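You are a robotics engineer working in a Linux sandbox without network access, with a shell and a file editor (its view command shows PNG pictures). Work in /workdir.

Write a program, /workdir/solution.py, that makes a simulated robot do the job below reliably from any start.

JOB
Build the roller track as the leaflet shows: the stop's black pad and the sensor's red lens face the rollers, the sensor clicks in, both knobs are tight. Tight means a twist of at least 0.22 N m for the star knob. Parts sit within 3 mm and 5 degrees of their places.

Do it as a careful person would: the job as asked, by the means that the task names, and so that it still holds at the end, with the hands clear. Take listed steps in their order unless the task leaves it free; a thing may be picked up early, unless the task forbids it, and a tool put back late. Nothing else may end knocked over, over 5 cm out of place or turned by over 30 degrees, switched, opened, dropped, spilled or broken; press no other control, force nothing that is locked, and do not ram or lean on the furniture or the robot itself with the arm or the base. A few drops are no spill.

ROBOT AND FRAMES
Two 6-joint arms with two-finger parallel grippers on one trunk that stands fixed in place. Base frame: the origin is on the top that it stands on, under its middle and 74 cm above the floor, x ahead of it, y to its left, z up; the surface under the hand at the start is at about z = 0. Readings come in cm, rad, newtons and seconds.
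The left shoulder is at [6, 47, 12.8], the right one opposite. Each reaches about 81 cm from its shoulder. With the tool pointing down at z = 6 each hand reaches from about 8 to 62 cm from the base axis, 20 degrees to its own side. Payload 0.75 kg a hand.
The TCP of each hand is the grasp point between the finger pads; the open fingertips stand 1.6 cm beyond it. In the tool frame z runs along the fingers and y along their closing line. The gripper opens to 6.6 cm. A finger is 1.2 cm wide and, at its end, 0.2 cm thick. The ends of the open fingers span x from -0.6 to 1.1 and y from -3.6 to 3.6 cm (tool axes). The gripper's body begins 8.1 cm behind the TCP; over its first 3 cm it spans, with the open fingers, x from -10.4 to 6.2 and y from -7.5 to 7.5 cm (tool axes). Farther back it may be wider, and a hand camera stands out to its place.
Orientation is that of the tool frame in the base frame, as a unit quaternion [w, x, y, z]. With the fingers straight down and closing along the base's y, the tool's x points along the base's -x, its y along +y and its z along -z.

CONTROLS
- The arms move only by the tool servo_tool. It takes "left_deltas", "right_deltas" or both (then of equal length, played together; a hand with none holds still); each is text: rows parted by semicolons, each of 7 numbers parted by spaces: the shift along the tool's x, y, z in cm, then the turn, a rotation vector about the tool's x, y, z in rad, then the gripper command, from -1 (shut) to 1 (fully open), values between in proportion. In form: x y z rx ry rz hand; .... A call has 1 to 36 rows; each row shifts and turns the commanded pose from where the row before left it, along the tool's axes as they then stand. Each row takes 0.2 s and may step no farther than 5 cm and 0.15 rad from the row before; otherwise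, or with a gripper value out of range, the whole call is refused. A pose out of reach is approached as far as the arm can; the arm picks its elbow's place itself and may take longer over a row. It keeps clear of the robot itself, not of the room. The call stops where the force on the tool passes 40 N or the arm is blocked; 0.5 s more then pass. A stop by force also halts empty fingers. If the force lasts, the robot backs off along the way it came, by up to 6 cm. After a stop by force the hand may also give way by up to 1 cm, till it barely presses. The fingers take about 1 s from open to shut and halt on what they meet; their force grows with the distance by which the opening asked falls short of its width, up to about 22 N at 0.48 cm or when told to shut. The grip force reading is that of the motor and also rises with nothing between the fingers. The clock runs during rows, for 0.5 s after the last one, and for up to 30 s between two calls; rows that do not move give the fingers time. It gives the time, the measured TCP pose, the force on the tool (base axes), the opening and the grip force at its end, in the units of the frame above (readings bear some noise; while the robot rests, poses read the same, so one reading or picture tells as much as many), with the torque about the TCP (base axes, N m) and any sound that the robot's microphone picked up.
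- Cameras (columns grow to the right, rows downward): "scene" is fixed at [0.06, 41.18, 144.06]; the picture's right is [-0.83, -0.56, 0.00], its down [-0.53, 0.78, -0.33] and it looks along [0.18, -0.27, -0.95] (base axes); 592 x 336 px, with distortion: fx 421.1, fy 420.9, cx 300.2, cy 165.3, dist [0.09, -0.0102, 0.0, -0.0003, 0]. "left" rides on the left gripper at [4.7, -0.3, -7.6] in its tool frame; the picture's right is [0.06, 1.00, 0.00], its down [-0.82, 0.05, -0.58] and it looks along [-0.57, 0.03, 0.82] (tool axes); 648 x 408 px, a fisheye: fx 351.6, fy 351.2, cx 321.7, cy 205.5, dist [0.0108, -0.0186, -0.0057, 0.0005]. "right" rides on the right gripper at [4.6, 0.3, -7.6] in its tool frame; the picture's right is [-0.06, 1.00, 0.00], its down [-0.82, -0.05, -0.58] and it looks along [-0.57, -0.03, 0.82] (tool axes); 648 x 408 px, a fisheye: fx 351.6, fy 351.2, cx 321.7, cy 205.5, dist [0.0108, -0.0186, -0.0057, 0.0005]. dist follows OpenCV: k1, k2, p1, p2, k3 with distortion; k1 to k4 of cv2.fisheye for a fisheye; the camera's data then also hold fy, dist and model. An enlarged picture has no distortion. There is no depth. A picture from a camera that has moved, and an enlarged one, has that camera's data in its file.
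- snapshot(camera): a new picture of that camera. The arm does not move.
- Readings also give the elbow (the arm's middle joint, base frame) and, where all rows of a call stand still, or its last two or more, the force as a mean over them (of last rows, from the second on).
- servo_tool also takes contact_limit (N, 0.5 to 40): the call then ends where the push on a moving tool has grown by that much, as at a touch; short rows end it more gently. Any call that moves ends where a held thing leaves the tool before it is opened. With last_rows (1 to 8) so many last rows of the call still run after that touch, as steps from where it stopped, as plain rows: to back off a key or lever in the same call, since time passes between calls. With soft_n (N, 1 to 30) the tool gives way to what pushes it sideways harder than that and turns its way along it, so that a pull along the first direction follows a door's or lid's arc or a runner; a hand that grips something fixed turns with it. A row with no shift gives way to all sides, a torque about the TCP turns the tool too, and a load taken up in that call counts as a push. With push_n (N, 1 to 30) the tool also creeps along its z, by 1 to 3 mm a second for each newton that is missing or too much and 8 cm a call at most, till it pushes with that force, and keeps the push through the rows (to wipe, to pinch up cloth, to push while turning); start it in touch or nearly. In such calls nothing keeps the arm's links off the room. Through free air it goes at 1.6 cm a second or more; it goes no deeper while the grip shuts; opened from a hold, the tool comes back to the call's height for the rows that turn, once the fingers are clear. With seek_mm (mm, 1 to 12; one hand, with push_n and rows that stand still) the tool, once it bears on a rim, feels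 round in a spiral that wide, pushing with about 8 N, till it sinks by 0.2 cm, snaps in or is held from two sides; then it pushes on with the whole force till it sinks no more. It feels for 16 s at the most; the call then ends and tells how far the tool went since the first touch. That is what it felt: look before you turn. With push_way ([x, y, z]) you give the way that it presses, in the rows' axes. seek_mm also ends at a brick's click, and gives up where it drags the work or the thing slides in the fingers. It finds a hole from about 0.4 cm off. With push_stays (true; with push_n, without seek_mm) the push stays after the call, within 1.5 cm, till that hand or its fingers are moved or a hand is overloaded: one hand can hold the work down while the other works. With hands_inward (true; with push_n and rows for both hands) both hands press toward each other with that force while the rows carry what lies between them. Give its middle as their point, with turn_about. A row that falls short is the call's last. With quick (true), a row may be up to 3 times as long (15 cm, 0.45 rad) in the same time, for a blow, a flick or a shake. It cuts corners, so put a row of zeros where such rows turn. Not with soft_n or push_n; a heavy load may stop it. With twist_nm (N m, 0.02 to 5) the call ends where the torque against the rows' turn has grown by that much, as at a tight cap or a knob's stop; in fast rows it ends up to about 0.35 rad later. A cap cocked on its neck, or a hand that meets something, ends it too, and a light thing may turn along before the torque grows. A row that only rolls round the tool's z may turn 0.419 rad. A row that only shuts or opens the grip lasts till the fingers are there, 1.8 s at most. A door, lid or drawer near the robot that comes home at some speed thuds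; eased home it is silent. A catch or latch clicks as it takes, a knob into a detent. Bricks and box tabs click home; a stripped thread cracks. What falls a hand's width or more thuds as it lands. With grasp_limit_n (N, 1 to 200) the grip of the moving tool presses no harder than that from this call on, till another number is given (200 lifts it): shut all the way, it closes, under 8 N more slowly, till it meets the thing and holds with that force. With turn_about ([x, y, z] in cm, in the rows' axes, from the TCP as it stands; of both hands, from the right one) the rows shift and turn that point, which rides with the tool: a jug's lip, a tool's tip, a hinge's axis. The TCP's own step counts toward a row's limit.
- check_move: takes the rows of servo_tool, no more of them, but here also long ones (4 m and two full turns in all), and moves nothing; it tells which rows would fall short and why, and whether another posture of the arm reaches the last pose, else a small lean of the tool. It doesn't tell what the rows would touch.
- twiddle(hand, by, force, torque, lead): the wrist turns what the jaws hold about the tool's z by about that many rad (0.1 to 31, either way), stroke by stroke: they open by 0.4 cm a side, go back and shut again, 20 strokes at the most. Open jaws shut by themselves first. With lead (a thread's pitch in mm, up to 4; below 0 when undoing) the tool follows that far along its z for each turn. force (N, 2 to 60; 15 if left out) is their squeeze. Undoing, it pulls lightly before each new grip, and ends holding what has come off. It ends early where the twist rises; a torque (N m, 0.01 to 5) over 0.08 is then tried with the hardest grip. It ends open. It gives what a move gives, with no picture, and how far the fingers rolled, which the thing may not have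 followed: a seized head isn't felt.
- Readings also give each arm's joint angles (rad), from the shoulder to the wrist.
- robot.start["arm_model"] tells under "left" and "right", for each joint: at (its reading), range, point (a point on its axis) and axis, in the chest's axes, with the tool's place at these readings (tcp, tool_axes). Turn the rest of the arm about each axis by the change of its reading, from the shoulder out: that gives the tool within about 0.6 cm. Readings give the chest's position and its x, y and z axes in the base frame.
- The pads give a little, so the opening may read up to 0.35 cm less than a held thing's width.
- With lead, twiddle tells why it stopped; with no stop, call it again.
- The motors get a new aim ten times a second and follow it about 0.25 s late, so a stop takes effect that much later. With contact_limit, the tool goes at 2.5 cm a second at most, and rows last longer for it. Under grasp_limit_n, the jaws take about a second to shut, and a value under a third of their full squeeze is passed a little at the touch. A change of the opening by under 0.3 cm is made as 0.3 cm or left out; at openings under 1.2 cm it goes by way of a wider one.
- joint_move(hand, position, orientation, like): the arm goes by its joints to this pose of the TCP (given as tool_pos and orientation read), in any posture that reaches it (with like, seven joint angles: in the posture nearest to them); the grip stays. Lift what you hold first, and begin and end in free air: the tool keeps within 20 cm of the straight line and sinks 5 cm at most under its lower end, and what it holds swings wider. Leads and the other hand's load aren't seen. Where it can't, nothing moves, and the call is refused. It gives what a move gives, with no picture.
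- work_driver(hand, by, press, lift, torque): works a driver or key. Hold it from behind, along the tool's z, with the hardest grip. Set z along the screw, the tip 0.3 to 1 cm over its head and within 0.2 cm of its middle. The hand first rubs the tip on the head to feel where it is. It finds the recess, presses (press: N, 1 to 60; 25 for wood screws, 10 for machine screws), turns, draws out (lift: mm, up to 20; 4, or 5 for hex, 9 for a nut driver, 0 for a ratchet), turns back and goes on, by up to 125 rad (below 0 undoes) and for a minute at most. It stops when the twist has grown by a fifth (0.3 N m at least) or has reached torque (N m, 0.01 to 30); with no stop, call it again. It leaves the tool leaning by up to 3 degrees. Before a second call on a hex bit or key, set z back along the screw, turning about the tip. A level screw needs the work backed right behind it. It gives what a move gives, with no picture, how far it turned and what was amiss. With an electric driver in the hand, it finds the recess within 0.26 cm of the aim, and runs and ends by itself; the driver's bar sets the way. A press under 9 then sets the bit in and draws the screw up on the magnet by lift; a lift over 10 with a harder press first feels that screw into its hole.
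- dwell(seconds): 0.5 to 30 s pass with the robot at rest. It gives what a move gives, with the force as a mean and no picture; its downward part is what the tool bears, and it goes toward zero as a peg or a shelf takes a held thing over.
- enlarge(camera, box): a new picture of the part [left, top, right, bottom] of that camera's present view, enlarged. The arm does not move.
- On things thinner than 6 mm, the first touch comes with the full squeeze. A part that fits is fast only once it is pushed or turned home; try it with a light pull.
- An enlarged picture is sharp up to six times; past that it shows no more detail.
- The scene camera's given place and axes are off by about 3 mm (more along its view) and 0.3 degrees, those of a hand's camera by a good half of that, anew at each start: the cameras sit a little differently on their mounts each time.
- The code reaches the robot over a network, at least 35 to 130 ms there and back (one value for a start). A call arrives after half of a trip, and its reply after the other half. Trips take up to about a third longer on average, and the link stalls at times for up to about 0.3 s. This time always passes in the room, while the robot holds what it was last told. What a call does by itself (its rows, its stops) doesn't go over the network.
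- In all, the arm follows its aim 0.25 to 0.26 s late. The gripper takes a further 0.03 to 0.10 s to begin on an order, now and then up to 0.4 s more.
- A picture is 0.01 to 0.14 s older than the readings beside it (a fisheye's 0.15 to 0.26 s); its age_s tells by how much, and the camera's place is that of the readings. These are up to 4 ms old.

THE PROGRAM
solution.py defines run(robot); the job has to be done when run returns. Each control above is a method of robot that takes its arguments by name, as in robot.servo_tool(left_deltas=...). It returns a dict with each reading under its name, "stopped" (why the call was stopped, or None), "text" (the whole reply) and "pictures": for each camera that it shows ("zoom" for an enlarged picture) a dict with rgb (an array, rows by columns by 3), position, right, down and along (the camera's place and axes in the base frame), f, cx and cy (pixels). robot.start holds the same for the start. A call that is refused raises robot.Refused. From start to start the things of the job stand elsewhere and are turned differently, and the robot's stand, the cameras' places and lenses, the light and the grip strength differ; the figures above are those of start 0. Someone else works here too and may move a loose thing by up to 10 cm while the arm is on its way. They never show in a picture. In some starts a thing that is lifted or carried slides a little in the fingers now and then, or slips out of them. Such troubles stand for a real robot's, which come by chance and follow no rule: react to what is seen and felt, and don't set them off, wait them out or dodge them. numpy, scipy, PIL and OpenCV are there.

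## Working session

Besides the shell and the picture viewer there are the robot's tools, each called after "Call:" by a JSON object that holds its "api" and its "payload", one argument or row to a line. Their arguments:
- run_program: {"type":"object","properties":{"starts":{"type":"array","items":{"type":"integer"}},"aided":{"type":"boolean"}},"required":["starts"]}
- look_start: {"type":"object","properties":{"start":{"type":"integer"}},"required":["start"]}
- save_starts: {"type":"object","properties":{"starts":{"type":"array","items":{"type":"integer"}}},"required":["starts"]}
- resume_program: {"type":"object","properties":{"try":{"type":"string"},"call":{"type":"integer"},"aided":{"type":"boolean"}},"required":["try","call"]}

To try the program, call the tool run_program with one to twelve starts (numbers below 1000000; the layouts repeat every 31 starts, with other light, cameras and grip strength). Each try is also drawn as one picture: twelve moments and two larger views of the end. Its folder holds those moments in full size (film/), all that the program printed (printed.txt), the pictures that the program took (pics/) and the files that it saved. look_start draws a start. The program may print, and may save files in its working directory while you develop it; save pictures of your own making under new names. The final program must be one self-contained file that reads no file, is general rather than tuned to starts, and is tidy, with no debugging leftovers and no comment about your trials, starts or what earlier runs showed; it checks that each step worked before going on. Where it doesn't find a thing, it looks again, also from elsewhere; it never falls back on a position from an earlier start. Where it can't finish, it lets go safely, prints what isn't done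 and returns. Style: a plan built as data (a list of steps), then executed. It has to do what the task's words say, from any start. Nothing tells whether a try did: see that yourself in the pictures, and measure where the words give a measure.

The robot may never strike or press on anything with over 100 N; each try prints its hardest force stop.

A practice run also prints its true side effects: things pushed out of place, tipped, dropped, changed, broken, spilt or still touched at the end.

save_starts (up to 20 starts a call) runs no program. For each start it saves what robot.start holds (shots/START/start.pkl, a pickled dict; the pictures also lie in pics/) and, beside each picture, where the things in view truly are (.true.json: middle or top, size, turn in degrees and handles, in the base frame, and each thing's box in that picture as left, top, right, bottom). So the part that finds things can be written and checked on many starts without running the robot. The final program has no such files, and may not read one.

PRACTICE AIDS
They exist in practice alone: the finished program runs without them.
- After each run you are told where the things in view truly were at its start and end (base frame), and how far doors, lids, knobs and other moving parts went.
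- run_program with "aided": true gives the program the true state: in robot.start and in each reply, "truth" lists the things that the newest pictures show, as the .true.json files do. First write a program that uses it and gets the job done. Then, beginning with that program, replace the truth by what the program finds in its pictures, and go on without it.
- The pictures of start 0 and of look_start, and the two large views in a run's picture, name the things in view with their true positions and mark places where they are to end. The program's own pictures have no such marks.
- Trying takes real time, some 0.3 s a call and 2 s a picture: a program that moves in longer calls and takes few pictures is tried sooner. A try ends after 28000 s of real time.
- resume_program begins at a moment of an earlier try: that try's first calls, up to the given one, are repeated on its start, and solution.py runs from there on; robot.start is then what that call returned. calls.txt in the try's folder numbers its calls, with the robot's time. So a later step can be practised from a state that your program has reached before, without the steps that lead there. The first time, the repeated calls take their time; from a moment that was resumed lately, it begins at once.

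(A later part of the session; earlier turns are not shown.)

```bash
cd /workdir && cat src/a_geometry.py src/b_parts.py
```

```text
import collections
import contextlib
import functools
import itertools

import cv2
import numpy as np
from scipy.linalg import block_diag
from scipy.spatial import ConvexHull
from scipy.spatial.transform import Rotation

# --------------------------------------------------------------------------------------
# Poses: 4 x 4 matrices, lengths in cm, angles in rad
# --------------------------------------------------------------------------------------

DEG = np.pi / 180
UP = np.array([0.0, 0.0, 1.0])


def pose(position=(0, 0, 0), rotation=None):
    T = np.eye(4)
    T[:3, 3] = position
    if rotation is not None:
        T[:3, :3] = rotation
    return T


def turn(vector):
    return Rotation.from_rotvec(np.array(vector, float)).as_matrix()


def turn_vector(R):
    return Rotation.from_matrix(R[:3, :3]).as_rotvec()


def rot_x(a):
    c, s = np.cos(a), np.sin(a)
    return np.array([[1, 0, 0], [0, c, -s], [0, s, c]])


def rot_y(a):
    c, s = np.cos(a), np.sin(a)
    return np.array([[c, 0, s], [0, 1, 0], [-s, 0, c]])


def rot_z(a):
    c, s = np.cos(a), np.sin(a)
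    return np.array([[c, -s, 0], [s, c, 0], [0, 0, 1]])


def flat(x, y, yaw, z=0.0):
    return pose((x, y, z), rot_z(yaw))


def heading(T):
    return np.arctan2(T[1, 0], T[0, 0])


def inverse(T):
    return pose(-T[:3, :3].T @ T[:3, 3], T[:3, :3].T)


def apply(T, points):
    """The points as moved by a pose, or by each of many."""
    if T.ndim == 3:
        return points @ T[:, :3, :3].transpose(0, 2, 1) + T[:, None, :3, 3]
    return np.asarray(points, float) @ T[:3, :3].T + T[:3, 3]


def nudge(six):
    return pose(six[:3], turn(six[3:]))


def difference(A, B):
    """The shift and turn, in A's axes, that lead from A to B."""
    D = inverse(A) @ B
    return np.r_[D[:3, 3], turn_vector(D)]


def adjoint(T):
    """Carries a small shift and turn from T's axes into those in which T is given."""
    R = T[:3, :3]
    return np.block([[R, np.cross(T[:3, 3], R.T).T], [np.zeros((3, 3)), R]])


def shifted(T, by):
    T = np.array(T)
    T[..., :3, 3] += by
    return T


def raised(T, by):
    return shifted(T, UP * by)


def between(A, B, share):
    return A @ nudge(difference(A, B) * share)


def unit(v):
    return v / (np.linalg.norm(v, axis=-1, keepdims=True) + 1e-12)


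def wrap(angle, period=2 * np.pi):
    return (angle + period / 2) % period - period / 2


# --------------------------------------------------------------------------------------
# Shapes: unions of convex solids, with points sampled along their edges
# --------------------------------------------------------------------------------------

def box(xs, ys, zs):
    return np.array(list(itertools.product(xs, ys, zs)), float)


def prism(profile, ys):
    """An x-z profile drawn out along y."""
    return np.array([(x, y, z) for x, z in profile for y in ys], float)


def lathe(profile, axis=2, at=(0, 0, 0), sides=24):
    """A profile of (place on the axis, radius) turned about a coordinate axis."""
    a = (np.arange(sides) + 0.5) * 2 * np.pi / sides
    rings = [np.c_[r * np.cos(a), r * np.sin(a), np.full(sides, h)] for h, r in profile]
    return np.roll(np.vstack(rings), axis - 2, axis=1) + at


class Solid:
    """A convex solid. Its looks name the colour feature in which it stands out."""

    def __init__(self, points, looks=None, hole=False):
        self.points, self.looks, self.hole = points, looks, hole
        self.hull = ConvexHull(points)
        self.planes = np.unique(self.hull.equations.round(6), axis=0)
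        self.centre, self.half = (points.max(0) + points.min(0)) / 2, np.ptp(points, axis=0) / 2
        self.radius = np.linalg.norm(points - self.centre, axis=1).max()

    def depth(self, points):
        """How far the points lie inside; below zero outside."""
        return -(points @ self.planes[:, :3].T + self.planes[:, 3]).max(axis=1)

    def edges(self):
        hull = self.hull
        for i, (corners, others) in enumerate(zip(hull.simplices, hull.neighbors)):
            for k, j in enumerate(others):
                a, b = hull.equations[i, :3], hull.equations[j, :3]
                if j > i and a @ b < 0.9999:
                    yield self.points[np.delete(corners, k)], a, b

    def blocks(self, points, eye):
        """Which lines of sight from the points to the eye pass through the solid."""
        start = points @ self.planes[:, :3].T + self.planes[:, 3] + 0.015
        slope = (self.planes[:, :3] @ eye + self.planes[:, 3] + 0.015) - start
        cut = -start / np.where(np.abs(slope) < 1e-9, 1e-9, slope)
        enter = np.where(slope < -1e-9, cut, 0).max(axis=1)
        leave = np.where(slope < -1e-9, 1, cut).min(axis=1)
        return np.maximum(enter, 0) < np.minimum(leave, 1)


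class Shape:
    def __init__(self, solids, spacing=0.3, real=None):
        """`real` tells which points lie on true edges, where the shape is a part of something larger."""
        self.solids = [s for s in solids if not s.hole and s.half.min() > 0.01]     # the others only show their edges
        self.corners = np.vstack([s.points for s in self.solids])
        self.centre, self.half = (self.corners.max(0) + self.corners.min(0)) / 2, np.ptp(self.corners, axis=0) / 2
        self.radius = np.linalg.norm(self.corners - self.centre, axis=1).max()
        self.centres, self.radii = np.array([s.centre for s in self.solids]), np.array([s.radius for s in self.solids])
        rows, looks = [], []
        for solid in solids:
            for (p, q), a, b in solid.edges() if solid.looks else ():
                length = np.linalg.norm(q - p)
                if solid.hole and max(a[2], b[2]) < 0.99:
                    continue
                count = max(1, int(length / spacing + 0.37))
                for share in (np.arange(count) + 0.5) / count:
                    rows.append(np.r_[p + share * (q - p), (q - p) / length, a, b,
                                      length / count, solid.hole])
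                    looks.append(solid.looks)
        rows, looks = np.array(rows).reshape(-1, 14), np.array(looks)
        P, A, B, hole = rows[:, :3], rows[:, 6:9], rows[:, 9:12], rows[:, 13] > 0
        keep = real(P) if real else np.ones(len(rows), bool)
        sharp = (A * B).sum(1) < 0.9
        for solid in self.solids:
            for out, inside in ((A, B), (B, A)):
                keep &= hole | ~sharp | (solid.depth(P + 0.02 * (out - inside)) < 0)
            keep &= hole | (solid.depth(P + 0.02 * (A + B)) < 0)
        self.at, self.along, self.a, self.b = P[keep], rows[keep, 3:6], A[keep], B[keep]
        self.length, self.hole, self.sharp, self.looks = rows[keep, 12], hole[keep], sharp[keep], looks[keep]

    def distance(self, points, far):
        """About how far the points lie from the shape, up to `far`."""
        result = np.full(len(points), float(far))
        near = np.flatnonzero((np.abs(points - self.centre) < self.half + far).all(axis=1))
        for solid in self.solids if len(near) else ():
            from_box = np.linalg.norm(np.maximum(np.abs(points[near] - solid.centre) - solid.half, 0), axis=1)
            close = from_box < np.maximum(result[near], 1e-6)
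            index, from_box = near[close], np.where(from_box[close] > 0, from_box[close], -far)
            result[index] = np.minimum(result[index], np.maximum(from_box, -solid.depth(points[index])))
        return result

    def blocks(self, points, eye, looks=None):
        """Which points the shape, or its solids with these looks, hides from the eye."""
        covered = np.zeros(len(points), bool)
        offsets = self.centres - eye
        along = offsets @ unit(points - eye).T
        near = (offsets ** 2).sum(1)[:, None] - along ** 2 < self.radii[:, None] ** 2
        near &= along - self.radii[:, None] < np.linalg.norm(points - eye, axis=1)
        for k in np.flatnonzero(near.any(axis=1)):
            if looks in (None, self.solids[k].looks):
                index = np.flatnonzero(near[k] & ~covered)
                covered[index] = self.solids[k].blocks(points[index], eye)
        return covered


def spread_out(points, count):
    """So many of the points, as far from each other as may be."""
    chosen, apart = [], np.linalg.norm(points - points.mean(0), axis=1)
    for _ in range(count):
        chosen.append(points[apart.argmax()])
        apart = np.minimum(apart, np.linalg.norm(points - chosen[-1], axis=1))
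    return np.array(chosen)


def hidden(points, eye, bodies):
    """Which points are hidden from the eye by the bodies: shapes with their poses."""
    covered = np.zeros(len(points), bool)
    for shape, place in bodies:
        back, index = inverse(place), np.flatnonzero(~covered)
        covered[index] = shape.blocks(apply(back, points[index]), apply(back, eye))
    return covered


def distance(points, bodies, far=7.0):
    """How far the points lie from the nearest of the bodies."""
    rows = points.reshape(-1, 3)
    return np.min([shape.distance(apply(inverse(T), rows), far) for shape, T in bodies], axis=0).reshape(points.shape[:-1])

# --------------------------------------------------------------------------------------
# The parts of the kit, the bench and the gripper
# --------------------------------------------------------------------------------------

HALF_TURN = flat(0, 0, np.pi)
TIP = 1.58          # from the TCP to the fingertips
PAD_X = 0.3         # the middle of the pads, along the tool's x
WIDE = 6.6          # the opening of the open gripper
SIDE_Y, SIDE_TOP = 11.39, 4.1
SLOTS = 4.6 * (np.arange(6) - 2.5)
CRADLE_BEDS = [pose((x, 0, 2.2)) for x in (-5.6, 0, 5.6)]


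class Kind:
    """What is known of a sort of thing.

    `tint` is its first solid's colour against the bench's, as logarithms: red over green, blue
    over green, and green. `rests` are the ways it can lie on the bench, the usual one first, and
    `yaws` the headings, in degrees, at which it is looked for. `stands` are the ways it may be set
    down. `twins` are turns that leave it the same, `mix_ups` turns after which it only looks much
    the same. `passes` are grasps in which it is handed to the other hand once it has fallen over.
    """

    def __init__(self, name, solids, tint=None, rests=(pose(),), yaws=range(0, 180, 3), stands=(), twins=(pose(),),
                 mix_ups=(), grasps=(), passes=(), **sampling):
        self.name, self.shape, self.tint = name, Shape(solids, **sampling), tint
        self.rests, self.yaws, self.stands = rests, yaws, stands or all_ways(rests[:1], 15)
        self.twins, self.mix_ups, self.grasps, self.passes = twins, list(mix_ups), list(grasps), passes
        self.skin = spread_out(self.shape.at, int(30 + 6 * min(self.shape.radius, 15)))
        self.axis = self.shape.centre + np.outer((-1, 1), self.shape.half * ((0, 0, 1) if name == "star knob" else (0, 1, 0)))
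        half = solids[0].half * np.where(solids[0].half > 0.7 * solids[0].half.max(), 0.7, 0.4)
        self.core = solids[0].centre + np.vstack([box(*[(-h, h) for h in half * share]) for share in (0.2, 0.6, 1)])


class Grasp:
    """A pose of the tool in a thing's axes, with the width between the fingers.

    A grasp that is askew only serves to fetch a thing from a place that is hard to reach.
    """

    def __init__(self, place, width, cost, askew=False):
        self.pose, self.width, self.cost, self.askew = place, width, cost, askew


def all_ways(rests, degrees):
    """The resting poses, turned to all headings in such steps."""
    return [flat(0, 0, yaw * DEG) @ rest for rest in rests for yaw in range(0, 360, degrees)]


def resting(solids, rotation):
    """The pose in which the solids, turned so, touch the bench with their middle over the origin."""
    points = np.vstack([solid.points for solid in solids]) @ rotation.T
    return pose(np.r_[-(points.max(0) + points.min(0))[:2] / 2, -points[:, 2].min()], rotation)


def grasps(point, closing, approach, pitches, width, beyond, cost=0.0, pad=PAD_X):
    """Grasps over a point, both ways round, with the fingertips `beyond` it."""
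    for pitch, sign in itertools.product(pitches, (1, -1)):
        y, z = sign * np.array(closing, float), turn(np.multiply(closing, pitch * DEG)) @ approach
        R = np.c_[np.cross(y, z), y, z]
        yield Grasp(pose(point - R @ (pad, 0, TIP - beyond), R), width, cost)


def askew(holds, degrees):
    """The grasps, drawn back a little and leaning to either side about their fingertips."""
    for grasp, sign in itertools.product(holds, (1, -1)):
        place = grasp.pose @ pose((0, 0, TIP - 0.47), rot_x(sign * degrees * DEG)) @ pose((0, 0, -TIP))
        yield Grasp(place, grasp.width + 0.15, grasp.cost + 2, askew=True)


def comb(ends, ys, foot, top, slots, looks):
    """A wall with chamfered slots, each given by its middle, half width and floor."""
    solids, start, lead = [], ends[0], 0
    for middle, half, floor in slots + [(ends[1], 0, None)]:
        end, trail = middle - half, 0.17 if floor else 0
        solids.append(Solid(prism([(start, foot), (end, foot), (end, top - trail), (end - trail, top),
                                   (start + lead, top), (start, top - lead)], ys), looks))
        if floor:
            solids.append(Solid(box((end, middle + half), ys, (foot, floor)), looks))
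        start, lead = middle + half, trail
    return solids


def frame_kind():
    """Its origin lies between the studs; x runs to the stop's slot, y to the socket's side."""
    solids = [Solid(box((s * 9.55, s * 13.46), (-10.39, 10.39), (0.3, 1.24)), "top") for s in (1, -1)]
    solids.append(Solid(box((12.16, 15.24), (12.95, 15.24), (0.12, 3.38)), "dark"))
    slots = [(x, 0.46, 3.0) for x in SLOTS] + [(16.3, 0.77, 2.6)]
    for y in (SIDE_Y, -SIDE_Y):
        solids += comb((-13.98, 18.48), (y - 1, y + 1), 0.1, SIDE_TOP, slots, "top")
        solids.append(Solid(lathe([(SIDE_TOP, 0.39), (6.12, 0.39), (6.42, 0.31)], 2, (0, y, 0), 16), "any"))
        for x in (-9.2, 9.2):
            solids.append(Solid(lathe([(SIDE_TOP, 0.3), (5.03, 0.3), (5.31, 0.18)], 2, (x, y, 0), 16), "any"))
    return Kind("frame", solids, (0.25, 0, 0.5), mix_ups=[HALF_TURN])


def cradle_kind():
    solids = [Solid(box((-8.2, 8.2), (-12.2, 12.2), (0, 0.5)), "wood")]
    for y in (11.4, -11.4):
        solids += comb((-8.2, 8.2), (y - 0.8, y + 0.8), 0.5, 2.6, [(x, 0.55, 1.8) for x in (-5.6, 0, 5.6)], "wood")
    return Kind("cradle", solids, (0.44, -0.29, -0.2), twins=[pose(), HALF_TURN])


def roller_kind(name, tint):
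    solids = [Solid(lathe([(-10.32, 0.95), (-10.05, 1.15), (10.05, 1.15), (10.32, 0.95)], 1, sides=32), "any"),
              Solid(lathe([(-11.8, 0.4), (11.8, 0.4)], 1, sides=16), "any")]
    spins = np.arange(-60, 61, 10) * DEG
    holds = [g for a in spins[3:-3] for g in grasps((0, 0, 0), rot_y(a)[:, 0], -rot_y(a)[:, 2], range(-30, 31, 10), 2.3, 0.8)]
    twins = [T @ pose(rotation=rot_y(a)) for T in (pose(), HALF_TURN) for a in spins]
    return Kind(name, solids, tint, [pose((0, 0, 1.15))], twins=twins, grasps=holds)


def stop_kind():
    """Its pad is on the side of -x."""
    solids = [Solid(box((-0.69, 0.69), (-12.4, 12.4), (1.15, 5)), "red"),
              Solid(box((-0.69, 0.69), (-10.32, 10.32), (0, 1.15)), "red"),
              Solid(box((-1, -0.69), (-9, 9), (3.2, 4.7)), "dark")]
    holds = grasps((-0.15, 0, 4.0), (1, 0, 0), -UP, range(-40, 41, 10), 1.7, 0.7)
    passes = [g for y in (4, -4) for x in (1, -1) for g in grasps((0, y, 2.5), UP, (x, 0, 0), (-20, 0, 20), 5.0, 0.35)]
    rests = [pose()] + all_ways([resting(solids, rot_y(np.pi / 2))], 180)
    return Kind("end stop", solids, (1.1, -0.1, -0.95), rests, mix_ups=[HALF_TURN], grasps=holds, passes=passes)


def sensor_kind():
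    """Its lens looks along -y, its cable stub along +y."""
    solids = [Solid(box((-1.09, 1.09), (-0.68, 0.68), (0, 4.2)), "blue"),
              Solid(lathe([(0.68, 0.4), (1.32, 0.4)], 1, (0, 0, 3.27), 16), "any"),
              Solid(box((-0.8, 0.8), (-0.71, -0.68), (2.1, 3.6)), "red")]
    rests = [resting(solids, R) for R in (rot_x(np.pi / 2), np.eye(3), rot_x(-80 * DEG), rot_x(np.pi),
                                          rot_y(np.pi / 2), rot_y(-np.pi / 2))]
    holds = list(grasps((0, 0, 3.3), (1, 0, 0), -UP, (-20, -10, 0, 10, 20), 2.2, 0.5))
    holds += grasps((0, 0.15, 3.0), (1, 0, 0), -UP, (-42, -48), 2.2, 0.3)
    holds += grasps((0, 0.1, 2.2), (1, 0, 0), -UP, (-70, -90, -110), 2.2, 0.45)
    # The rest serve a sensor that lies far out or has fallen over.
    holds += grasps((0, 0.1, 2.1), UP, (0, -1, 0), (-40, -20, 20, 40), 4.2, 0.35, 2)
    holds += grasps((0, 0.15, 1.2), (1, 0, 0), -UP, (-135, -170, 170), 2.2, 0.3, 2)
    holds += grasps((0, -0.1, 3.0), (1, 0, 0), -UP, (30, 42, 60, 80, 100), 2.2, 0.4, 2)
    holds += [g for x in (1, -1) for g in grasps((0.3 * x, 0, 1.2), (0, x, 0), -UP, (45, 75, 105), 1.4, 0.4, 2)]
    half_turns = [pose((0, 0, 2.1), turn(np.pi * axis)) @ pose((0, 0, -2.1)) for axis in np.eye(3)]
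    return Kind("sensor", solids, (-0.22, 0.52, -0.25), rests, range(0, 180, 15), all_ways(rests[:2], 20),
                mix_ups=half_turns, grasps=holds, spacing=0.12)


def guide_kind():
    solids = [Solid(box((-12.8, 12.8), (-1, 1), (0, 1.57)), "yellow")]
    for x, r in ((-9.2, 0.365), (0, 0.465), (9.2, 0.365)):
        solids.append(Solid(lathe([(0, r), (1.57, r)], 2, (x, 0, 0), 16), "top", hole=True))
    holds = [g for x in (0, -4.6, 4.6) for g in grasps((x, 0, 0.9), (0, 1, 0), -UP, range(-40, 41, 10), 2.0, 0.55, abs(x) / 2)]
    holds += askew([g for x in (-3, 3) for g in grasps((x, 0, 0.9), (0, 1, 0), -UP, (-30, 0, 30), 2.0, 0.55)], 20)
    passes = [g for x in (4, -4) for y in (1, -1) for g in grasps((x, 0, 0.8), UP, (0, y, 0), (-20, 0, 20), 1.6, 0.3)]
    return Kind("guide rail", solids, (0.36, -0.95, 0.4), [pose(), resting(solids, rot_x(np.pi / 2))],
                twins=[pose(), HALF_TURN], grasps=holds, passes=passes)


def knob_kind():
    """It is held between its lobes, or by their tips when it has to be turned over."""
    solids = [Solid(lathe([(1.1, 1.55), (2.5, 1.55)]), "black"), Solid(lathe([(0, 1.0), (1.1, 1.0)]), "black")]
    sixths = [rot_z(k * np.pi / 3) for k in range(6)]
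    solids += [Solid(lathe([(1.1, 0.64), (2.5, 0.64)], 2, 1.15 * R[:, 0], 16), "black") for R in sixths]
    holds = [g for R in sixths[:3] for g in grasps((0, 0, 1.8), R[:, 1], -UP, (0,), 3.25, 0.7, pad=0)]
    holds += [g for R in sixths[:3] for g in grasps((0, 0, 1.8), R[:, 1], -UP, (-45, -30, -15, 15, 30, 45), 3.25, 0.6)]
    holds += [g for R in sixths for g in grasps((0, 0, 1.6), R[:, 0], -UP, (42, 48, 90, 135, 170), 3.55, 0.35, 2)]
    rests = [pose(), resting(solids, rot_x(np.pi))] + all_ways([resting(solids, rot_x(a * DEG)) for a in (90, 60)], 60)
    stands = [pose()] + all_ways([resting(solids, rot_x(np.pi / 2) @ R) for R in sixths], 30)
    return Kind("star knob", solids, (0.27, 0, -0.55), rests, range(0, 60, 20), stands, all_ways([pose()], 30),
                [flat(0, 0, 20 * DEG), flat(0, 0, -20 * DEG)], holds, spacing=0.15)


def leaflet_kind():
    """The sheet on its stand, which leans back along +x."""
    solids = [Solid(prism([(-9.6, 0.3), (-9.4, 0.2), (5.55, 26.4), (5.35, 26.5)], (-21, 21)), "paper")]
    for k in range(1, 9):
        solids.append(Solid(prism([(-9.2 + 1.66 * k, 0), (-9.2 + 1.66 * k, 2.9 * k), (9.6, 0)], (-19, 19))))
    return Kind("leaflet", solids, yaws=range(-16, 17, 2), spacing=1.0)


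def bench_kind():
    """The corner between the pegboard ahead and the wall on the right."""
    solids = [Solid(box((-60, 0), (0, 45), (-0.01, 0)), "bench"),
              Solid(box((0.4, 3), (0, 140), (0, 60))), Solid(box((-130, 3), (-7, -4), (0, 100)))]
    return Kind("bench", solids, yaws=range(-8, 9), spacing=1.5, real=lambda points: np.abs(points[:, :2]).min(axis=1) < 0.01)


FRAME, CRADLE, LEAFLET, BENCH = frame_kind(), cradle_kind(), leaflet_kind(), bench_kind()
STEEL, BRAKE = roller_kind("steel roller", (0.25, 0, 0.3)), roller_kind("brake roller", (0.26, 0, -0.75))
ROLLERS = (STEEL, BRAKE)
STOP, SENSOR, GUIDE, KNOB = stop_kind(), sensor_kind(), guide_kind(), knob_kind()


def finger_shape(sign):
    """A finger, its pad in the plane y = 0, on the side of y that `sign` gives."""
    blade = [(0.91, 0, TIP), (0.91, 0.17, TIP), (-0.07, 0, 1.54), (-0.07, 0.16, 1.54),
             (-3.2, 0.86, -7), (2.59, 3.94, -7), (2.59, 0.96, -7), (-3.2, 2.5, -7)]
    root = np.vstack([lathe([(0.35, 1.15), (5.5, 1.15)], 1, (1.6, 0, -5.1), 12), box((-2.5, 2.5), (0.55, 5.5), (-6, -8))])
    return Shape([Solid(np.multiply(blade, (1, sign, 1)), "dark"), Solid(root * (1, sign, 1))])


FINGERS = {sign: finger_shape(sign) for sign in (-1, 1)}
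HAND = Shape([Solid(box((-4, 6.2), (-7.5, 7.5), (-13, -8.1))), Solid(box((-10.4, -4), (-3.2, 3.2), (-14, -8.1))),
              Solid(box((-5, 5), (-4.5, 4.5), (-24, -13)))])
LINK = Shape([Solid(box((-4.5, 4.5), (-4.5, 4.5), (-3, 35)))])
TRUNK = Shape([Solid(lathe([(0, 5.5), (5, 5.5)], sides=12)), Solid(lathe([(0, 4.8), (8, 4.8), (13, 3)], sides=12)),
               Solid(np.vstack([lathe([(z, 2.3)], 2, (x, 0, 0), 12) for x, z in ((0, 11), (-17, 62))])),
               Solid(box((-19, -6), (-6, 6), (62, 77)))]
              + [Solid(lathe([(0, r), (h, r)], 2, (6, y, 0), 16)) for y in (47, -47) for r, h in ((11, 3), (9.7, 18))])
TOP = Shape([Solid(box((-100, 200), (-200, 200), (-10, 0)))])
BENCH_FRONT = Shape([Solid(box((-20, 5), (-200, 200), (0, 5)))])       # nothing is set down there
MOUNTS = {"left": pose((4.69, -0.29, -7.69), turn(np.array([-28.06, -26.41, 83.63]) * DEG)),
          "right": pose((4.61, 0.29, -7.54), turn(np.array([-26.88, -28.48, 90.22]) * DEG))}


def fingers(gap):
    return [(shape, pose((0, sign * gap / 2, 0))) for sign, shape in FINGERS.items()]


def hand_balls(gap):
    """Balls that cover the hand: their middles in the tool's axes, and their radii."""
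    blade = FINGERS[1].solids[0].points
    tips, roots = blade[[0, 1, 2, 3]], blade[[6, 5, 4, 7]]
    finger = np.vstack([tips + share * (roots - tips) for share in (0, 0.05, 0.1, 0.16, 0.23, 0.3, 0.4, 0.5, 0.65, 0.8)])
    finger = np.vstack([finger, (finger[1::4] + finger[3::4]) / 2, box((0.5, 2.7), (1, 3, 5), (-4.2,))]) + (0, gap / 2, 0)
    body = np.vstack([box(np.linspace(-3, 5.2, 5), np.linspace(-6.5, 6.5, 7), (-9,)), box((-5, -7, -9.4), (-2.2, 0, 2.2), (-9,)),
                      box((-9.4,), (-2.2, 2.2), (-13,)), box((-3, 5.2), (-6.5, 6.5), (-12,)), box((5, 7.5), (-1.5, 1.5), (-8,))])
    balls = [(finger, 0), (finger * (1, -1, 1), 0), (body, 1.1), (box((0,), (0,), (-16, -20, -24)), 5.5)]
    return np.vstack([p for p, _ in balls]), np.concatenate([np.full(len(p), r) for p, r in balls])
```

```bash
cd /workdir && cat src/d_belief.py src/e_arm.py
```

```text
# --------------------------------------------------------------------------------------
# What is believed about where things are, and how surely
# --------------------------------------------------------------------------------------

class Setback(Exception):
    """Something did not go as planned; the step may be tried again."""


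class Belief:
    """A Kalman filter over the errors of the arms, the cameras and the things, six numbers each."""

    def __init__(self):
        self.covariance, self.entries = np.zeros((0, 0)), []

    def add(self, owner, name, spread=np.zeros(6)):
        """Takes on the owner's attribute of that name: a pose, or six plain numbers."""
        span = slice(len(self.covariance), len(self.covariance) + 6)
        self.covariance = block_diag(self.covariance, np.diag(np.square(spread)))
        self.entries.append((owner, name))
        return span

    def rows(self, span):
        return np.eye(len(self.covariance))[span]

    def fade(self, span, keep, added):
        self.covariance[span] *= keep
        self.covariance[:, span] *= keep
        self.covariance[span, span] += added

    def absorb(self, fit, slopes):
        gain = self.covariance @ slopes.T @ (fit.root / (fit.root ** 2).sum(0))
        self.covariance -= gain @ (np.eye(len(fit.x)) - np.linalg.inv(fit.information)) @ gain.T
        for (owner, name), step in zip(self.entries, (gain @ fit.x).reshape(-1, 6)):
            value = getattr(owner, name)
            if value is not None:
                setattr(owner, name, value @ nudge(step) if value.ndim == 2 else value + step)

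    def save(self):
        return self.covariance.copy(), [getattr(*entry) for entry in self.entries]

    def restore(self, saved):
        self.covariance = saved[0].copy()
        for entry, value in zip(self.entries, saved[1]):
            setattr(*entry, value)


class Thing:
    """A thing with its pose: in the room, or on a base (a hand or another thing) that carries it."""

    def __init__(self, belief, kind):
        self.belief, self.kind, self.base, self.local = belief, kind, None, None
        self.span = belief.add(self, "local")
        self.last = None                        # where it was when it got lost
        self.fallen = []                        # the way it came to rest after that
        self.fitted, self.tries = False, 0
        self.failed = []                        # the arms and grasps that did not get hold of it
        self.turned, self.arm = 0.0, None       # how far a knob is screwed on, and by which arm

    @property
    def found(self):
        return self.local is not None and (self.base is None or self.base.found)

    @property
    def pose(self):
        return self.base.pose @ self.local if self.base else self.local

    @property
    def body(self):
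        return self.kind.shape, self.pose

    @property
    def centre(self):
        return apply(self.pose, self.kind.shape.centre)

    def slopes(self):
        """How the error of its pose depends on the belief's unknowns."""
        own = self.belief.rows(self.span)
        return own + adjoint(inverse(self.local)) @ self.base.slopes() if self.base else own

    def put(self, place, spread, base=None):
        """Takes the thing to be at a new place, which is given in the base's axes."""
        self.base, self.local = base, place
        self.belief.fade(self.span, 0, 0)
        self.loosen(spread)

    def loosen(self, spread):
        """Adds doubt: shifts along the base's axes and turns about them."""
        ways = np.kron(np.eye(2), self.local[:3, :3].T) * spread
        if self.kind in ROLLERS:
            ways[4] = 0
        self.belief.fade(self.span, 1, ways @ ways.T)

    def turn(self, mix_up):
        """Takes the thing to lie the other way round."""
        self.local, covariance, carry = self.local @ mix_up, self.belief.covariance, adjoint(inverse(mix_up))
        covariance[self.span] = carry @ covariance[self.span]
        covariance[:, self.span] = covariance[:, self.span] @ carry.T

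    def level(self, rest):
        """Its pose, if it lay exactly as the resting pose has it, shifted and turned about the vertical."""
        stand = self.local @ inverse(rest)
        return flat(*stand[:2, 3], heading(stand)) @ rest

    def lose(self):
        self.base = self.local = None


def on_bench(shift, degrees):
    """The doubt about a thing that lies flat."""
    return np.array([shift, shift, 0.01, 0.001, 0.001, degrees * DEG])


class Camera(Thing):
    """The scene camera, or the one on an arm; that one learns how it sits from the fingers in its picture."""

    def __init__(self, belief, name, picture, arm=None):
        super().__init__(belief, None)
        self.name, self.lens = name, View(picture, self)
        if arm:
            spread = block_diag(np.diag(np.r_[np.full(3, 0.15), np.full(3, 0.003)] ** 2), np.zeros((12, 12)))
            fit = Fit(self.lens, MOUNTS[name], fingers(arm.gap), spread).solve()
            self.put(fit.poses[0], np.r_[0.03, 0.02, 0.04, np.full(3, 0.1 * DEG)], arm)
            belief.fade(self.span, 1, fit.covariance[:6, :6])
        else:
            axes = Rotation.from_matrix(np.array([picture["right"], picture["down"], picture["along"]]).T).as_matrix()
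            self.put(pose(picture["position"], axes), np.r_[0.4, 0.4, 0.7, np.full(3, 0.35 * DEG)])

    @property
    def riders(self):
        return [(shape, inverse(self.local) @ T) for shape, T in fingers(self.base.gap)] if self.base else []
# --------------------------------------------------------------------------------------
# The arms
# --------------------------------------------------------------------------------------

SIDES = {"left": 1, "right": -1}
LOWEST = np.array([-1.2, -0.6, 0.3, -2.0, 0.3, -2.9])       # the joints' range that is used
HIGHEST = np.array([1.75, 1.19, 2.75, 2.0, 2.12, 2.9])
STRETCH = 60.25                                             # from the shoulder to the wrist, at most
BEND = np.r_[np.full(3, 0.06), np.full(3, 0.12 * DEG)]      # what the joints' offsets leave unexplained
STIFFNESS = 100.0 * np.array([80, 330, 200, 33, 100, 8])    # of the joints, in N cm for each rad
DOWN = np.diag([-1.0, 1.0, -1.0])


def shoulder(side):
    return np.array([6, 47 * side, 12.8])


def links(side, q):
    """The poses of the upper arm, the forearm and the tool."""
    upper = pose(shoulder(side), rot_z(-side * q[0]) @ rot_y(q[1]))
    fore = upper @ pose((6, 0, 30), rot_y(q[2]))
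    return upper, fore, fore @ pose((0, 0, 30), rot_z(-side * q[3]) @ rot_y(q[4]) @ rot_z(-side * q[5])) @ pose((0, 0, 20))


def forward(side, q):
    return links(side, q)[2]


def jacobian(side, q):
    T = forward(side, q)
    return np.array([difference(T, forward(side, q + d)) * 1e4 for d in np.eye(6) * 1e-4]).T


def wrist(side, T):
    """Where the wrist is, seen from the shoulder, for one or many poses of the tool."""
    return T[..., :3, 3] - 20 * T[..., :3, 2] - shoulder(side)


def joints(side, T):
    """The joint angles for one or many poses of the tool; out of reach, the elbow is straight."""
    w, upper, kink = wrist(side, T), np.hypot(6, 30), np.arctan2(6, 30)
    bend = np.arccos(np.clip(((w ** 2).sum(-1) - upper ** 2 - 900) / (60 * upper), -1, 1))
    swing = np.arctan2(w[..., 1], w[..., 0])
    lean = (np.arctan2(np.hypot(w[..., 0], w[..., 1]), w[..., 2])
            - np.arctan2(30 * np.sin(bend), upper + 30 * np.cos(bend)) - kink)
    (s, c), (sp, cp) = ((np.sin(a), np.cos(a)) for a in (swing, lean + bend + kink))
    M = np.stack([c * cp, s * cp, -sp, -s, c, 0 * c, c * sp, s * sp, cp], -1).reshape(T.shape[:-2] + (3, 3)) @ T[..., :3, :3]
    return np.stack([-side * swing, lean, bend + kink, -side * np.arctan2(M[..., 1, 2], M[..., 0, 2]),
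                     np.arccos(np.clip(M[..., 2, 2], -1, 1)), -side * np.arctan2(M[..., 2, 1], -M[..., 2, 0])], -1)


def text(rows):
    return ";".join(" ".join(f"{value:.5f}" for value in row) for row in rows)


class Arm:
    """An arm with its hand and camera. Poses and joint angles are true ones unless called read."""

    found = True

    def __init__(self, name, belief, call, start):
        self.name, self.side, self.belief, self.call = name, SIDES[name], belief, call
        self.offsets, self.bend = np.zeros(6), np.zeros(6)
        self.offset_span = belief.add(self, "offsets", np.array([1.8, 0.9, 0.9, 3.2, 3.2, 3.2]) * DEG)
        self.bend_span = belief.add(self, "bend", BEND)
        # A joint comes to rest short of its command by its sag, and by its friction in the way it moved.
        self.sag = np.array([0.04, -0.57, 0.2, 0.07, -0.15, -0.22]) * DEG
        self.friction = np.array([0.3, 0.83, 0.25, 0.17, 0.15, 0.37]) * DEG
        self.read, self.held, self.grasp, self.opening = None, None, None, WIDE
        self.update(start)
        self.aim, self.aim_known = self.read, False
        self.camera = Camera(belief, name, start["pictures"][name], self)

    def update(self, reply):
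        """Takes in new readings."""
        q = np.delete(reply[self.name + "_joint angles"], 2)
        miss = np.array(reply[self.name + "_tool_pos"]) - forward(self.side, q)[:3, 3]
        q += np.linalg.pinv(forward(self.side, q)[:3, :3] @ jacobian(self.side, q)[:3], 0.05) @ miss
        if self.read is not None:
            keep = np.exp(-np.linalg.norm(q - self.read) / 1.5)
            self.belief.fade(self.bend_span, keep, np.diag((1 - keep ** 2) * BEND ** 2))
            self.bend = self.bend * keep
        self.read, self.gap = q, reply[self.name + "_finger_gap"]
        self.force, self.torque = (np.array(reply[self.name + key]) for key in ("_wrist_force", "_ft_torque"))

    # What follows from the readings

    @property
    def q(self):
        return self.read + self.offsets

    @property
    def pose(self):
        return forward(self.side, self.q) @ nudge(self.bend)

    def slopes(self):
        return jacobian(self.side, self.q) @ self.belief.rows(self.offset_span) + self.belief.rows(self.bend_span)

    def joints(self, tools):
        return joints(self.side, tools @ inverse(nudge(self.bend)))

    def bodies(self):
        upper, fore, tool = links(self.side, self.q)
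        return ([(LINK, upper), (LINK, upper @ pose((5, 0, 0))), (LINK, fore), (HAND, tool)]
                + [(shape, tool @ T) for shape, T in fingers(self.gap)])

    def balls(self, tools):
        """The middles of balls that cover the elbow and the forearm, for many poses of the tool."""
        q = self.joints(tools)
        out = np.c_[np.cos(q[:, 0]), -self.side * np.sin(q[:, 0]), np.zeros(len(q))]
        s, c = np.sin(q[:, 1:2]), np.cos(q[:, 1:2])
        back, elbow = ((29 * s + x * c) * out + (29 * c - x * s) * UP for x in (0, 6))
        forearm = [elbow + share * (wrist(self.side, tools) - elbow) for share in (0, 0.2, 0.4, 0.6, 0.8)]
        return shoulder(self.side) + np.stack([back] + forearm, 1)

    def strain(self, tools):
        """How awkward poses of the tool are; infinite where the arm does not get there."""
        q, stretch = self.joints(tools), np.linalg.norm(wrist(self.side, tools), axis=-1)
        read, tilt = q - self.offsets, np.arccos(np.clip(-tools[..., 2, 2], -1, 1))
        cost = ((tilt / 0.35) ** 2 + (np.maximum(stretch - 56.5, 0) / 2) ** 2 + (q[..., 3] / 0.7) ** 2
                + (np.maximum(np.abs(read[..., 5]) - 2.2, 0) / 0.4) ** 2 + (np.maximum(read[..., 4] - 1.9, 0) / 0.15) ** 2
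                + (np.minimum(q[..., 1], 0) / 0.2) ** 2 + (np.minimum(read[..., 4] - 0.7, 0) / 0.15) ** 2)
        return np.where((read > LOWEST).all(-1) & (read < HIGHEST).all(-1) & (stretch < STRETCH), cost, np.inf)

    def within_reach(self, tool, stretch=STRETCH - 0.2):
        """The pose, drawn level toward the shoulder as far as the arm needs it."""
        w = wrist(self.side, tool)
        excess = np.hypot(*w[:2]) - np.sqrt(max(stretch ** 2 - w[2] ** 2, 100))
        return shifted(tool, -max(excess, 0) * unit(w * [1, 1, 0]))

    # Moving

    def servo(self, rows, **options):
        reply = self.call("servo_tool", **{self.name + "_deltas": text(rows)}, **options)
        reply["cut short"] = reply["stopped"] or "out of reach" in reply["text"] and "out of reach"
        if reply["cut short"] or "push_n" in options:
            # After a stop, or a motion that the robot steered by itself, the command can only be guessed.
            self.aim, self.aim_known = self.read + self.sag, False
        return reply

    def command(self, aims, **options):
        """Commands one set of read joint angles after another: in one row each, where that is not too long."""
        rows = []
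        for a, b in zip([self.aim] + aims, aims):
            lengths = np.linalg.norm(difference(forward(self.side, a), forward(self.side, b)).reshape(2, 3), axis=1)
            count = int((lengths / (4.5, 0.145 if np.abs(b - a)[:5].max() > 1e-9 else 0.4)).max()) + 1
            rows += list(np.linspace(a, b, count + 1)[1:])
        for start in range(0, len(rows), 36):
            tools = [forward(self.side, q) for q in [self.aim] + rows[start:start + 36]]
            reply = self.servo([np.r_[difference(A, B), self.grip] for A, B in zip(tools, tools[1:])], **options)
            if reply["cut short"]:
                break
            self.aim = rows[start:start + 36][-1]
        return reply

    def feel_for_hole(self, force, width):
        """Pushes straight down and feels round in a spiral so many mm wide."""
        way = (-self.pose[2, :3]).round(4).tolist()
        self.servo([np.r_[np.zeros(6), self.grip]] * 2, push_n=force, push_way=way, seek_mm=width)

    def bear_down(self, force, aside):
        """Adds about so much to the fingertips' push and shifts them aside.

        The joints' give is allowed for, so that the push goes straight down.
        """
        push, J = -force * self.pose[2, :3], jacobian(self.side, self.read)
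        step = J.T @ np.r_[push, np.cross((0, 0, TIP), push)] / STIFFNESS
        step += np.linalg.solve(J, np.r_[aside @ self.pose[:3, :3], 0, 0, 0])
        return self.command([self.aim + share * step for share in (0.5, 1, 1)])

    def take_aim(self):
        """Gives the arm its present pose as a command, so that what it aims at is known again."""
        tool = forward(self.side, self.read)
        self.aim, self.aim_known = self.read, True
        with contextlib.suppress(Setback):
            self.call("joint_move", hand=self.name, position=tool[:3, 3].tolist(), like=np.insert(self.read, 2, 0).tolist(),
                      orientation=np.roll(Rotation.from_matrix(tool[:3, :3]).as_quat(), 1).tolist())

    @property
    def grip(self):
        return 2 * self.opening / WIDE - 1

    def set_opening(self, opening):
        if opening != self.opening:
            self.opening = opening
            self.servo([np.r_[np.zeros(6), self.grip]] * 2)

    def follow(self, path, free=True, **options):
        """Moves through joint angles, with the commands ahead of them by each joint's lag.

        In free air, what the joints then lack refines their lags, and a stop is a setback.
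        """
        DEV.slip(self, path, free)  #D
        slack, last, way, run, aims = self.aim - self.read, self.read, np.zeros(6), np.zeros(6), []
        for q in np.array(path) - self.offsets:
            step = q - last
            run, way = np.where(step * way > 0, run, 0) + np.abs(step), np.where(step != 0, np.sign(step), way)
            slack = slack + np.minimum(np.abs(step) / (0.04 * DEG), 1) * (self.sag + way * self.friction - slack)
            aims.append(q + slack)
            last = q
        reply = self.command(aims, **options)
        DEV.moved(self, last, way, run, free, reply)  #D
        if self.held and self.gap < 0.5:
            raise Setback(f"the {self.held.kind.name} has slipped out")
        if free and reply["cut short"]:
            raise Setback(f"the {self.name} arm was stopped: {reply['cut short']}")
        if free and self.aim_known:
            lack = np.clip(last - self.read, -0.6 * DEG, 0.6 * DEG) * (run > 0.1 * DEG)
            self.sag = self.sag + 0.45 * lack
            self.friction = np.maximum(self.friction + 0.12 * way * lack, 0)
        return reply

    def leg(self, start, goal):
        """Joint angles from one pose to another: along a straight line if that is short, else by the joints."""
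        way, a, b = difference(start, goal), self.joints(start), self.joints(goal)
        shares = np.linspace(0, 1, int(np.abs((b - a) * (40, 40, 30, 15, 15, 10)).max()) + 5)
        if np.linalg.norm(way[:3]) < 20 and np.abs(b - a)[3:].max() < 0.6:
            return self.joints(np.array([start @ nudge(way * share) for share in shares]))
        return a + np.outer(shares, b - a)

    def swing(self, legs):
        """Moves along the legs, gently off and on in each."""
        path = []
        for leg in legs:
            tools = [forward(self.side, q) for q in leg]
            steps = np.array([difference(A, B) for A, B in zip(tools, tools[1:])]).reshape(-1, 2, 3)
            gone = np.r_[0, np.cumsum((np.linalg.norm(steps, axis=2) / (3.2, 0.11)).max(axis=1) + 1e-6)]
            pieces = int(1.5 * gone[-1] / 32) + 1
            for k in range(pieces):
                marks = gone[-1] * (k + eased(int(1.5 * gone[-1] / pieces) + 3)) / pieces
                if len(path) + len(marks) > 36:
                    self.follow(path)
                    path = []
                path += list(np.array([np.interp(marks, gone, angles) for angles in leg.T]).T)
        self.follow(path)

    def line(self, tool, step=0.8, free=True):
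        """Moves straight, by about `step` a row."""
        start = self.pose
        way = difference(start, tool)
        count = min(int(max(np.linalg.norm(way[:3]) / step, np.linalg.norm(way[3:]) / 0.04)) + 2, 36)
        return self.follow([self.joints(start @ nudge(way * share)) for share in eased(count)], free)

    def roll(self, angle, step=0.14, **options):
        """Turns the hand about its axis, and returns how far it got; whatever push there is stays."""
        start, angles = self.q, np.linspace(0, angle, int(abs(angle) / step) + 2)[1:]
        self.follow(start - np.outer(angles, np.eye(6)[5] * self.side), free=False, **options)
        return self.side * (start - self.q)[5]

    def settle(self, tool, points, tolerance, tries=6):
        """Corrects the pose till the points, given in the tool's axes, are where they belong."""
        def miss(T):
            return np.linalg.norm((apply(T, points) - apply(tool, points)) * (1, 1, 0.4), axis=1).max()

        choices = np.array(list(itertools.product((0, 1), repeat=6)))[1:]
        for _ in range(tries):
            if miss(self.pose) < tolerance:
                break
            lack = self.joints(tool) - self.q
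            targets = self.q + choices * lack
            merits = [miss(forward(self.side, q) @ nudge(self.bend)) for q in targets] + 0.012 * choices.sum(1)
            target = targets[merits.argmin()]
            self.follow(list(np.linspace(self.q, target, int(np.abs(target - self.q).sum() / 0.08) + 2)[1:]) + [target])
        DEV.log("settled %.2f" % miss(self.pose))  #D


def eased(count):
    shares = np.arange(1, count + 1) / count
    return shares ** 2 * (3 - 2 * shares)
```

```bash
cd /workdir && cat src/g_planner.py src/z_plan.py
```

```text
# --------------------------------------------------------------------------------------
# Choosing the hand, the grasp, and where to set a part down if it has to be taken anew
# --------------------------------------------------------------------------------------

SLACK = 1.5         # how much wider than a part the fingers open around it
REGRASP = 9.0       # the cost of setting a part down and taking it again


class Transfer:
    """One carry of a part: by which arm, in which grasp, from what opening, and to which pose (None for its seat).

    Where that pose is in the air, `then` is the carry by which the other arm takes over.
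    """

    def __init__(self, arm, grasp, slack, spot, then=None):
        self.arm, self.grasp, self.opening, self.spot, self.then = arm, grasp, min(grasp.width + slack, WIDE), spot, then


def free_places(bodies, apart):
    """Points on the bench, so far apart, that have room around them."""
    places, chosen = box(np.arange(11, 62, 1.0), np.arange(-48, 49, 1.0), (0.6,)), []
    room = distance(places, bodies)
    while room.max() > 3.2:
        chosen.append(places[room.argmax()] * (1, 1, 0))
        room[np.linalg.norm(places - chosen[-1], axis=1) < apart] = 0
    return chosen


def free_spots(cell, thing):
    """Poses in which the thing could rest on the bench, and a cost for how cramped each is."""
    kind, others = thing.kind, cell.obstacles([thing])[1:] + [(BENCH_FRONT, pose())]
    chosen = free_places(others, 4 if kind.shape.radius < 5 else 2)
    spots = np.array([shifted(kind.stands + all_ways(thing.fallen, 30), place) for place in chosen]).reshape(-1, 4, 4)
    room = distance(apply(spots, kind.skin[:16 if kind.shape.radius < 5 else 50]), others, 5).min(axis=1)
    return spots[room > 1.5], 6 / room[room > 1.5]


def plan_transfer(cell, thing, seat):
    """The first carry of the cheapest chain of carries that brings the thing to its seat, if there is one."""
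    kind, holder = thing.kind, thing.base if thing.base in cell.arms else None
    goals = np.array([cell.frame.pose @ seat.pose @ twin for twin in kind.twins])
    options = [(arm, grasp) for arm in cell.arms for grasp in kind.grasps]
    if holder:
        options.append((holder, Grasp(inverse(thing.local), holder.gap, 0, holder.grasp.askew)))

    def cheapest(spots, cramped, most, slack=SLACK, least=0.08):
        places = np.concatenate([[thing.pose], goals, spots])
        is_goal = (np.arange(len(places)) > 0) & (np.arange(len(places)) <= len(goals))
        lifts = np.where(is_goal, seat.way[0][2, 3] + 0.2, 2.5)[:, None] * UP
        steepest, costs = np.where(is_goal, seat.lean, 60 * DEG), np.full((len(places), len(options)), np.inf)
        for k, (arm, grasp) in enumerate(options):
            fit = (-places[:, 2, :3] @ grasp.pose[:3, 2] > np.cos(steepest)) & ~(is_goal & grasp.askew)
            costs[fit, k] = np.maximum(*(arm.strain(shifted(places[fit] @ grasp.pose, by)) for by in (0, lifts[fit]))) + grasp.cost
            costs[0, k] += 5 * sum(a is arm and np.abs(g.pose - grasp.pose)[:3, :3].max() < 0.45 for a, g in thing.failed)
        if holder:
            costs[0] = np.inf
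            costs[0, -1] = 0
        stay = np.r_[np.inf, np.full(len(goals), np.inf), REGRASP + cramped]
        unchecked = np.isfinite(costs)
        unchecked[0] &= not holder
        while True:
            values = [np.where(is_goal, 0, np.inf)]
            onward = [(costs + values[0][:, None]).min(axis=0)]
            for _ in range(3 if len(spots) else 0):
                values.append(np.where(is_goal, 0, stay + (costs + onward[-1]).min(axis=1)))
                onward.append((costs + values[-1][:, None]).min(axis=0))
            if not (costs[0] + onward[-1]).min() < most:
                return None
            chain, at = [], 0
            while not is_goal[at]:
                k = (costs[at] + onward.pop()).argmin()
                chain += [(at, k), ((costs[:, k] + values.pop()).argmin(), k)]
                at = chain[-1][0]
            for k in {k for at, k in chain if unchecked[at, k]}:
                (arm, grasp), index = options[k], np.flatnonzero(unchecked[:, k])
                for back in (0, 2.5):
                    tools = places[index] @ grasp.pose @ pose((0, 0, -back))
                    room = cell.clearance(arm, tools, grasp.width + slack, [thing], loaded=False, far=6.5)
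                    clear = room > np.where((index == 0) | (grasp not in kind.grasps), least, 0.08)
                    costs[index[~clear], k], index = np.inf, index[clear]
                unchecked[:, k] = False
            if all(np.isfinite(costs[link]) for link in chain):
                at, k = chain[1]
                DEV.log("plan", kind.name, [(options[k][0].name, int(k), "%.0f" % costs[at, k], places[at][:2, 3].round().tolist()) for at, k in chain])  #D
                return Transfer(*options[k], slack, None if is_goal[at] else places[at])

    transfer = cheapest(np.zeros((0, 4, 4)), np.zeros(0), REGRASP)
    spots = transfer or free_spots(cell, thing)
    # Where the part lies cramped, the fingers open less and may brush its neighbours.
    return transfer or cheapest(*spots, np.inf) or cheapest(*spots, np.inf, 0.6, 0) or cheapest(*spots, np.inf, 0.6, -0.3)


def plan_handover(cell, thing):
    """The carry that holds a part, which has fallen over, half upright for the other hand to take, if there is one."""
    upright = [g for g in thing.kind.grasps if g.cost == 0 and g.pose[2, 2] < -0.999]
    best, transfer = np.inf, None
    for arm, grasp, slack in itertools.product(cell.arms, thing.kind.passes, (SLACK, 0.6)):
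        tools = np.array([thing.pose @ grasp.pose @ pose((0, 0, -back)) for back in (0, 2.5)])
        room = cell.clearance(arm, tools, min(grasp.width + slack, WIDE), [thing], loaded=False).min()
        first = arm.strain(tools).max() + 5 / slack + 5 * thing.failed.count((arm, grasp)) if room > 0 else np.inf
        half_up = pose(rotation=turn(unit(np.cross(grasp.pose[:3, 2], -UP)) * np.pi / 4))
        spots = shifted(all_ways([half_up], 15), (30, 0, 16))
        for second in upright:
            costs = first + arm.strain(spots @ grasp.pose) + cell.other(arm).strain(spots @ second.pose)
            if costs.min() < best:
                best = costs.min()
                transfer = Transfer(arm, grasp, slack, spots[costs.argmin()], Transfer(cell.other(arm), second, SLACK, None))
    return transfer


def way_down(cell, arm):
    """A pose of the tool, leaning as it does now, that has what it holds just over a free part of the bench."""
    thing, others = arm.held, cell.obstacles()[1:] + [(BENCH_FRONT, pose())]
    points = np.vstack([apply(thing.local, thing.kind.shape.corners), hand_balls(arm.gap + SLACK)[0]])
    level = shifted(arm.pose, -thing.centre)
    level = raised(level, 0.15 - apply(level, points)[:, 2].min())
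    tools = np.array([flat(*place[:2], yaw * DEG) @ level for place in free_places(others, 3) for yaw in range(0, 360, 30)])
    room = distance(apply(tools @ thing.local, thing.kind.skin[:30]), others, 5).min(axis=1)
    costs = np.where(room > 1, arm.strain(tools) + 20 / np.maximum(room, 1), np.inf)
    for k in np.argsort(costs)[:min(np.isfinite(costs).sum(), 300)]:
        if cell.clearance(arm, [raised(tools[k], 1.2)], arm.gap + SLACK)[0] > 0.08:
            return tools[k]
    raise Setback(f"there is no place to set down the {thing.kind.name}")
# --------------------------------------------------------------------------------------
# The plan, in the leaflet's order
# --------------------------------------------------------------------------------------

Step = collections.namedtuple("Step", "name kind skill seat")

# The stop's tongue has hardly any play between the sides. So one end goes down first, well inside
# its side, and is drawn against it; then the other end follows.
TONGUE_IN = [over(3.4, 0.3, 3), over(2.3, 0.3, 3), over(1.15, 0.3, 3), over(1.15, -0.3, 3), over(0.5, -0.3)]

PLAN = [
    *[Step(f"{kind.name} in slot {k + 1}", kind, lay_in, Seat(pose((SLOTS[k], 0, 3.4)), [over(1.55), over(0.35)], 0.15))
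      for k, kind in enumerate([STEEL] * 4 + [BRAKE] * 2)],
    Step("end stop in its slot", STOP, lay_in, Seat(pose((16.3, 0, 1.45)), TONGUE_IN, 0.09)),
    Step("sensor clicked in", SENSOR, click_in, Seat(pose((13.7, 14.1, 2.2)), [over(1.7), over(0.5)], 0.09)),
    *[Step(f"guide rail {k + 1} on its pins", GUIDE, lay_in,
           Seat(pose((0, y, SIDE_TOP)), [over(2.8), over(1.6), over(0.5)], 0.08))
      for k, y in enumerate((SIDE_Y, -SIDE_Y))],
    *[Step(f"star knob {k + 1} tight", KNOB, screw_on,
           Seat(pose((0, y, 5.67)), [over(1.25), over(0.35)], 0.06, lean=8 * DEG, roll=240 * DEG))
      for k, y in enumerate((SIDE_Y, -SIDE_Y))],
]
TRIES = 12


def part_for(cell, step):
    """The part to use in a step: the one in a hand or on the frame, else the nearest that has not given trouble."""
    parts = [t for t in cell.things if t.kind is step.kind and not t.fitted]
    if not any(t.found for t in parts):
        cell.search(parts)
    if not any(t.found for t in parts):
        raise Setback(f"no {step.kind.name} is to be seen")
    seat = (cell.frame.pose @ step.seat.pose)[:3, 3]
    return min([t for t in parts if t.found],
               key=lambda t: (t.base not in cell.arms + [cell.frame], t.tries // 3, np.linalg.norm(t.centre - seat)))


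def recover(cell):
    """Gets the hands into free air after a setback, and notes what has fallen."""
    for arm in cell.arms:
        if arm.held and arm.gap < 0.5:
            cell.miss(arm.held)
            arm.held = None
        if not arm.held and not arm.opening:
            arm.set_opening(min(arm.gap + SLACK, WIDE))
        for _ in range(4):
            if cell.clearance(arm, [arm.pose], arm.gap)[0] < 1:
                way = raised(arm.pose, 2) if arm.held else arm.pose @ pose((0, 0, -2))
                arm.line(arm.within_reach(way, STRETCH + 0.15), 0.5, free=False)


def attempt(cell, name, action):
    """Tries an action again and again, recovering in between. Tells whether it got done."""
    for count in range(TRIES):
        DEV.log("==== STEP", name, count)  #D
        DEV.checkpoint(cell)  #D
        try:
            if count:
                recover(cell)
            action()
            return True
        except Setback as setback:
            print(f"{name}: {setback}")
            DEV.log("SETBACK", setback)  #D
    return False


def carry_out(cell, step):
    cell.look_for_lost()
    cell.find_frame()
    part = part_for(cell, step)
    part.tries += 1
    check_seated(cell, step.skill(cell, part, step.seat), part, step.seat)
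    part.put(part.level(over(step.seat.pose[2, 3])), on_bench(0.04, 0.2), cell.frame)
    part.fitted = True


def finish(cell):
    """Sets down whatever is still held, and takes the hands clear."""
    for arm in cell.arms:
        if arm.held:
            put_aside(cell, arm)
    for arm in cell.arms:
        cell.park(arm)


def run(robot):
    cell, steps = Cell(robot), list(PLAN)  #F
    cell, steps = DEV.restore(robot) or Cell(robot), [PLAN[k] for k in DEV.opt.get("steps", range(12))]  #D
    if "resume" in DEV.opt or attempt(cell, "survey", cell.survey):  #D
    if attempt(cell, "survey", cell.survey):  #F
        DEV.state(cell)  #D
        if DEV.opt.get("recover"): recover(cell)  #D
        while steps and attempt(cell, steps[0].name, functools.partial(carry_out, cell, steps[0])):
            steps.pop(0)
    DEV.untwist(cell)  #D
    if not attempt(cell, "hands clear", functools.partial(finish, cell)):
        print("Not done: hands clear")
    print("Not done: " + ", ".join(step.name for step in steps) if steps else "The roller track is built.")
    DEV.state(cell)  #D
```

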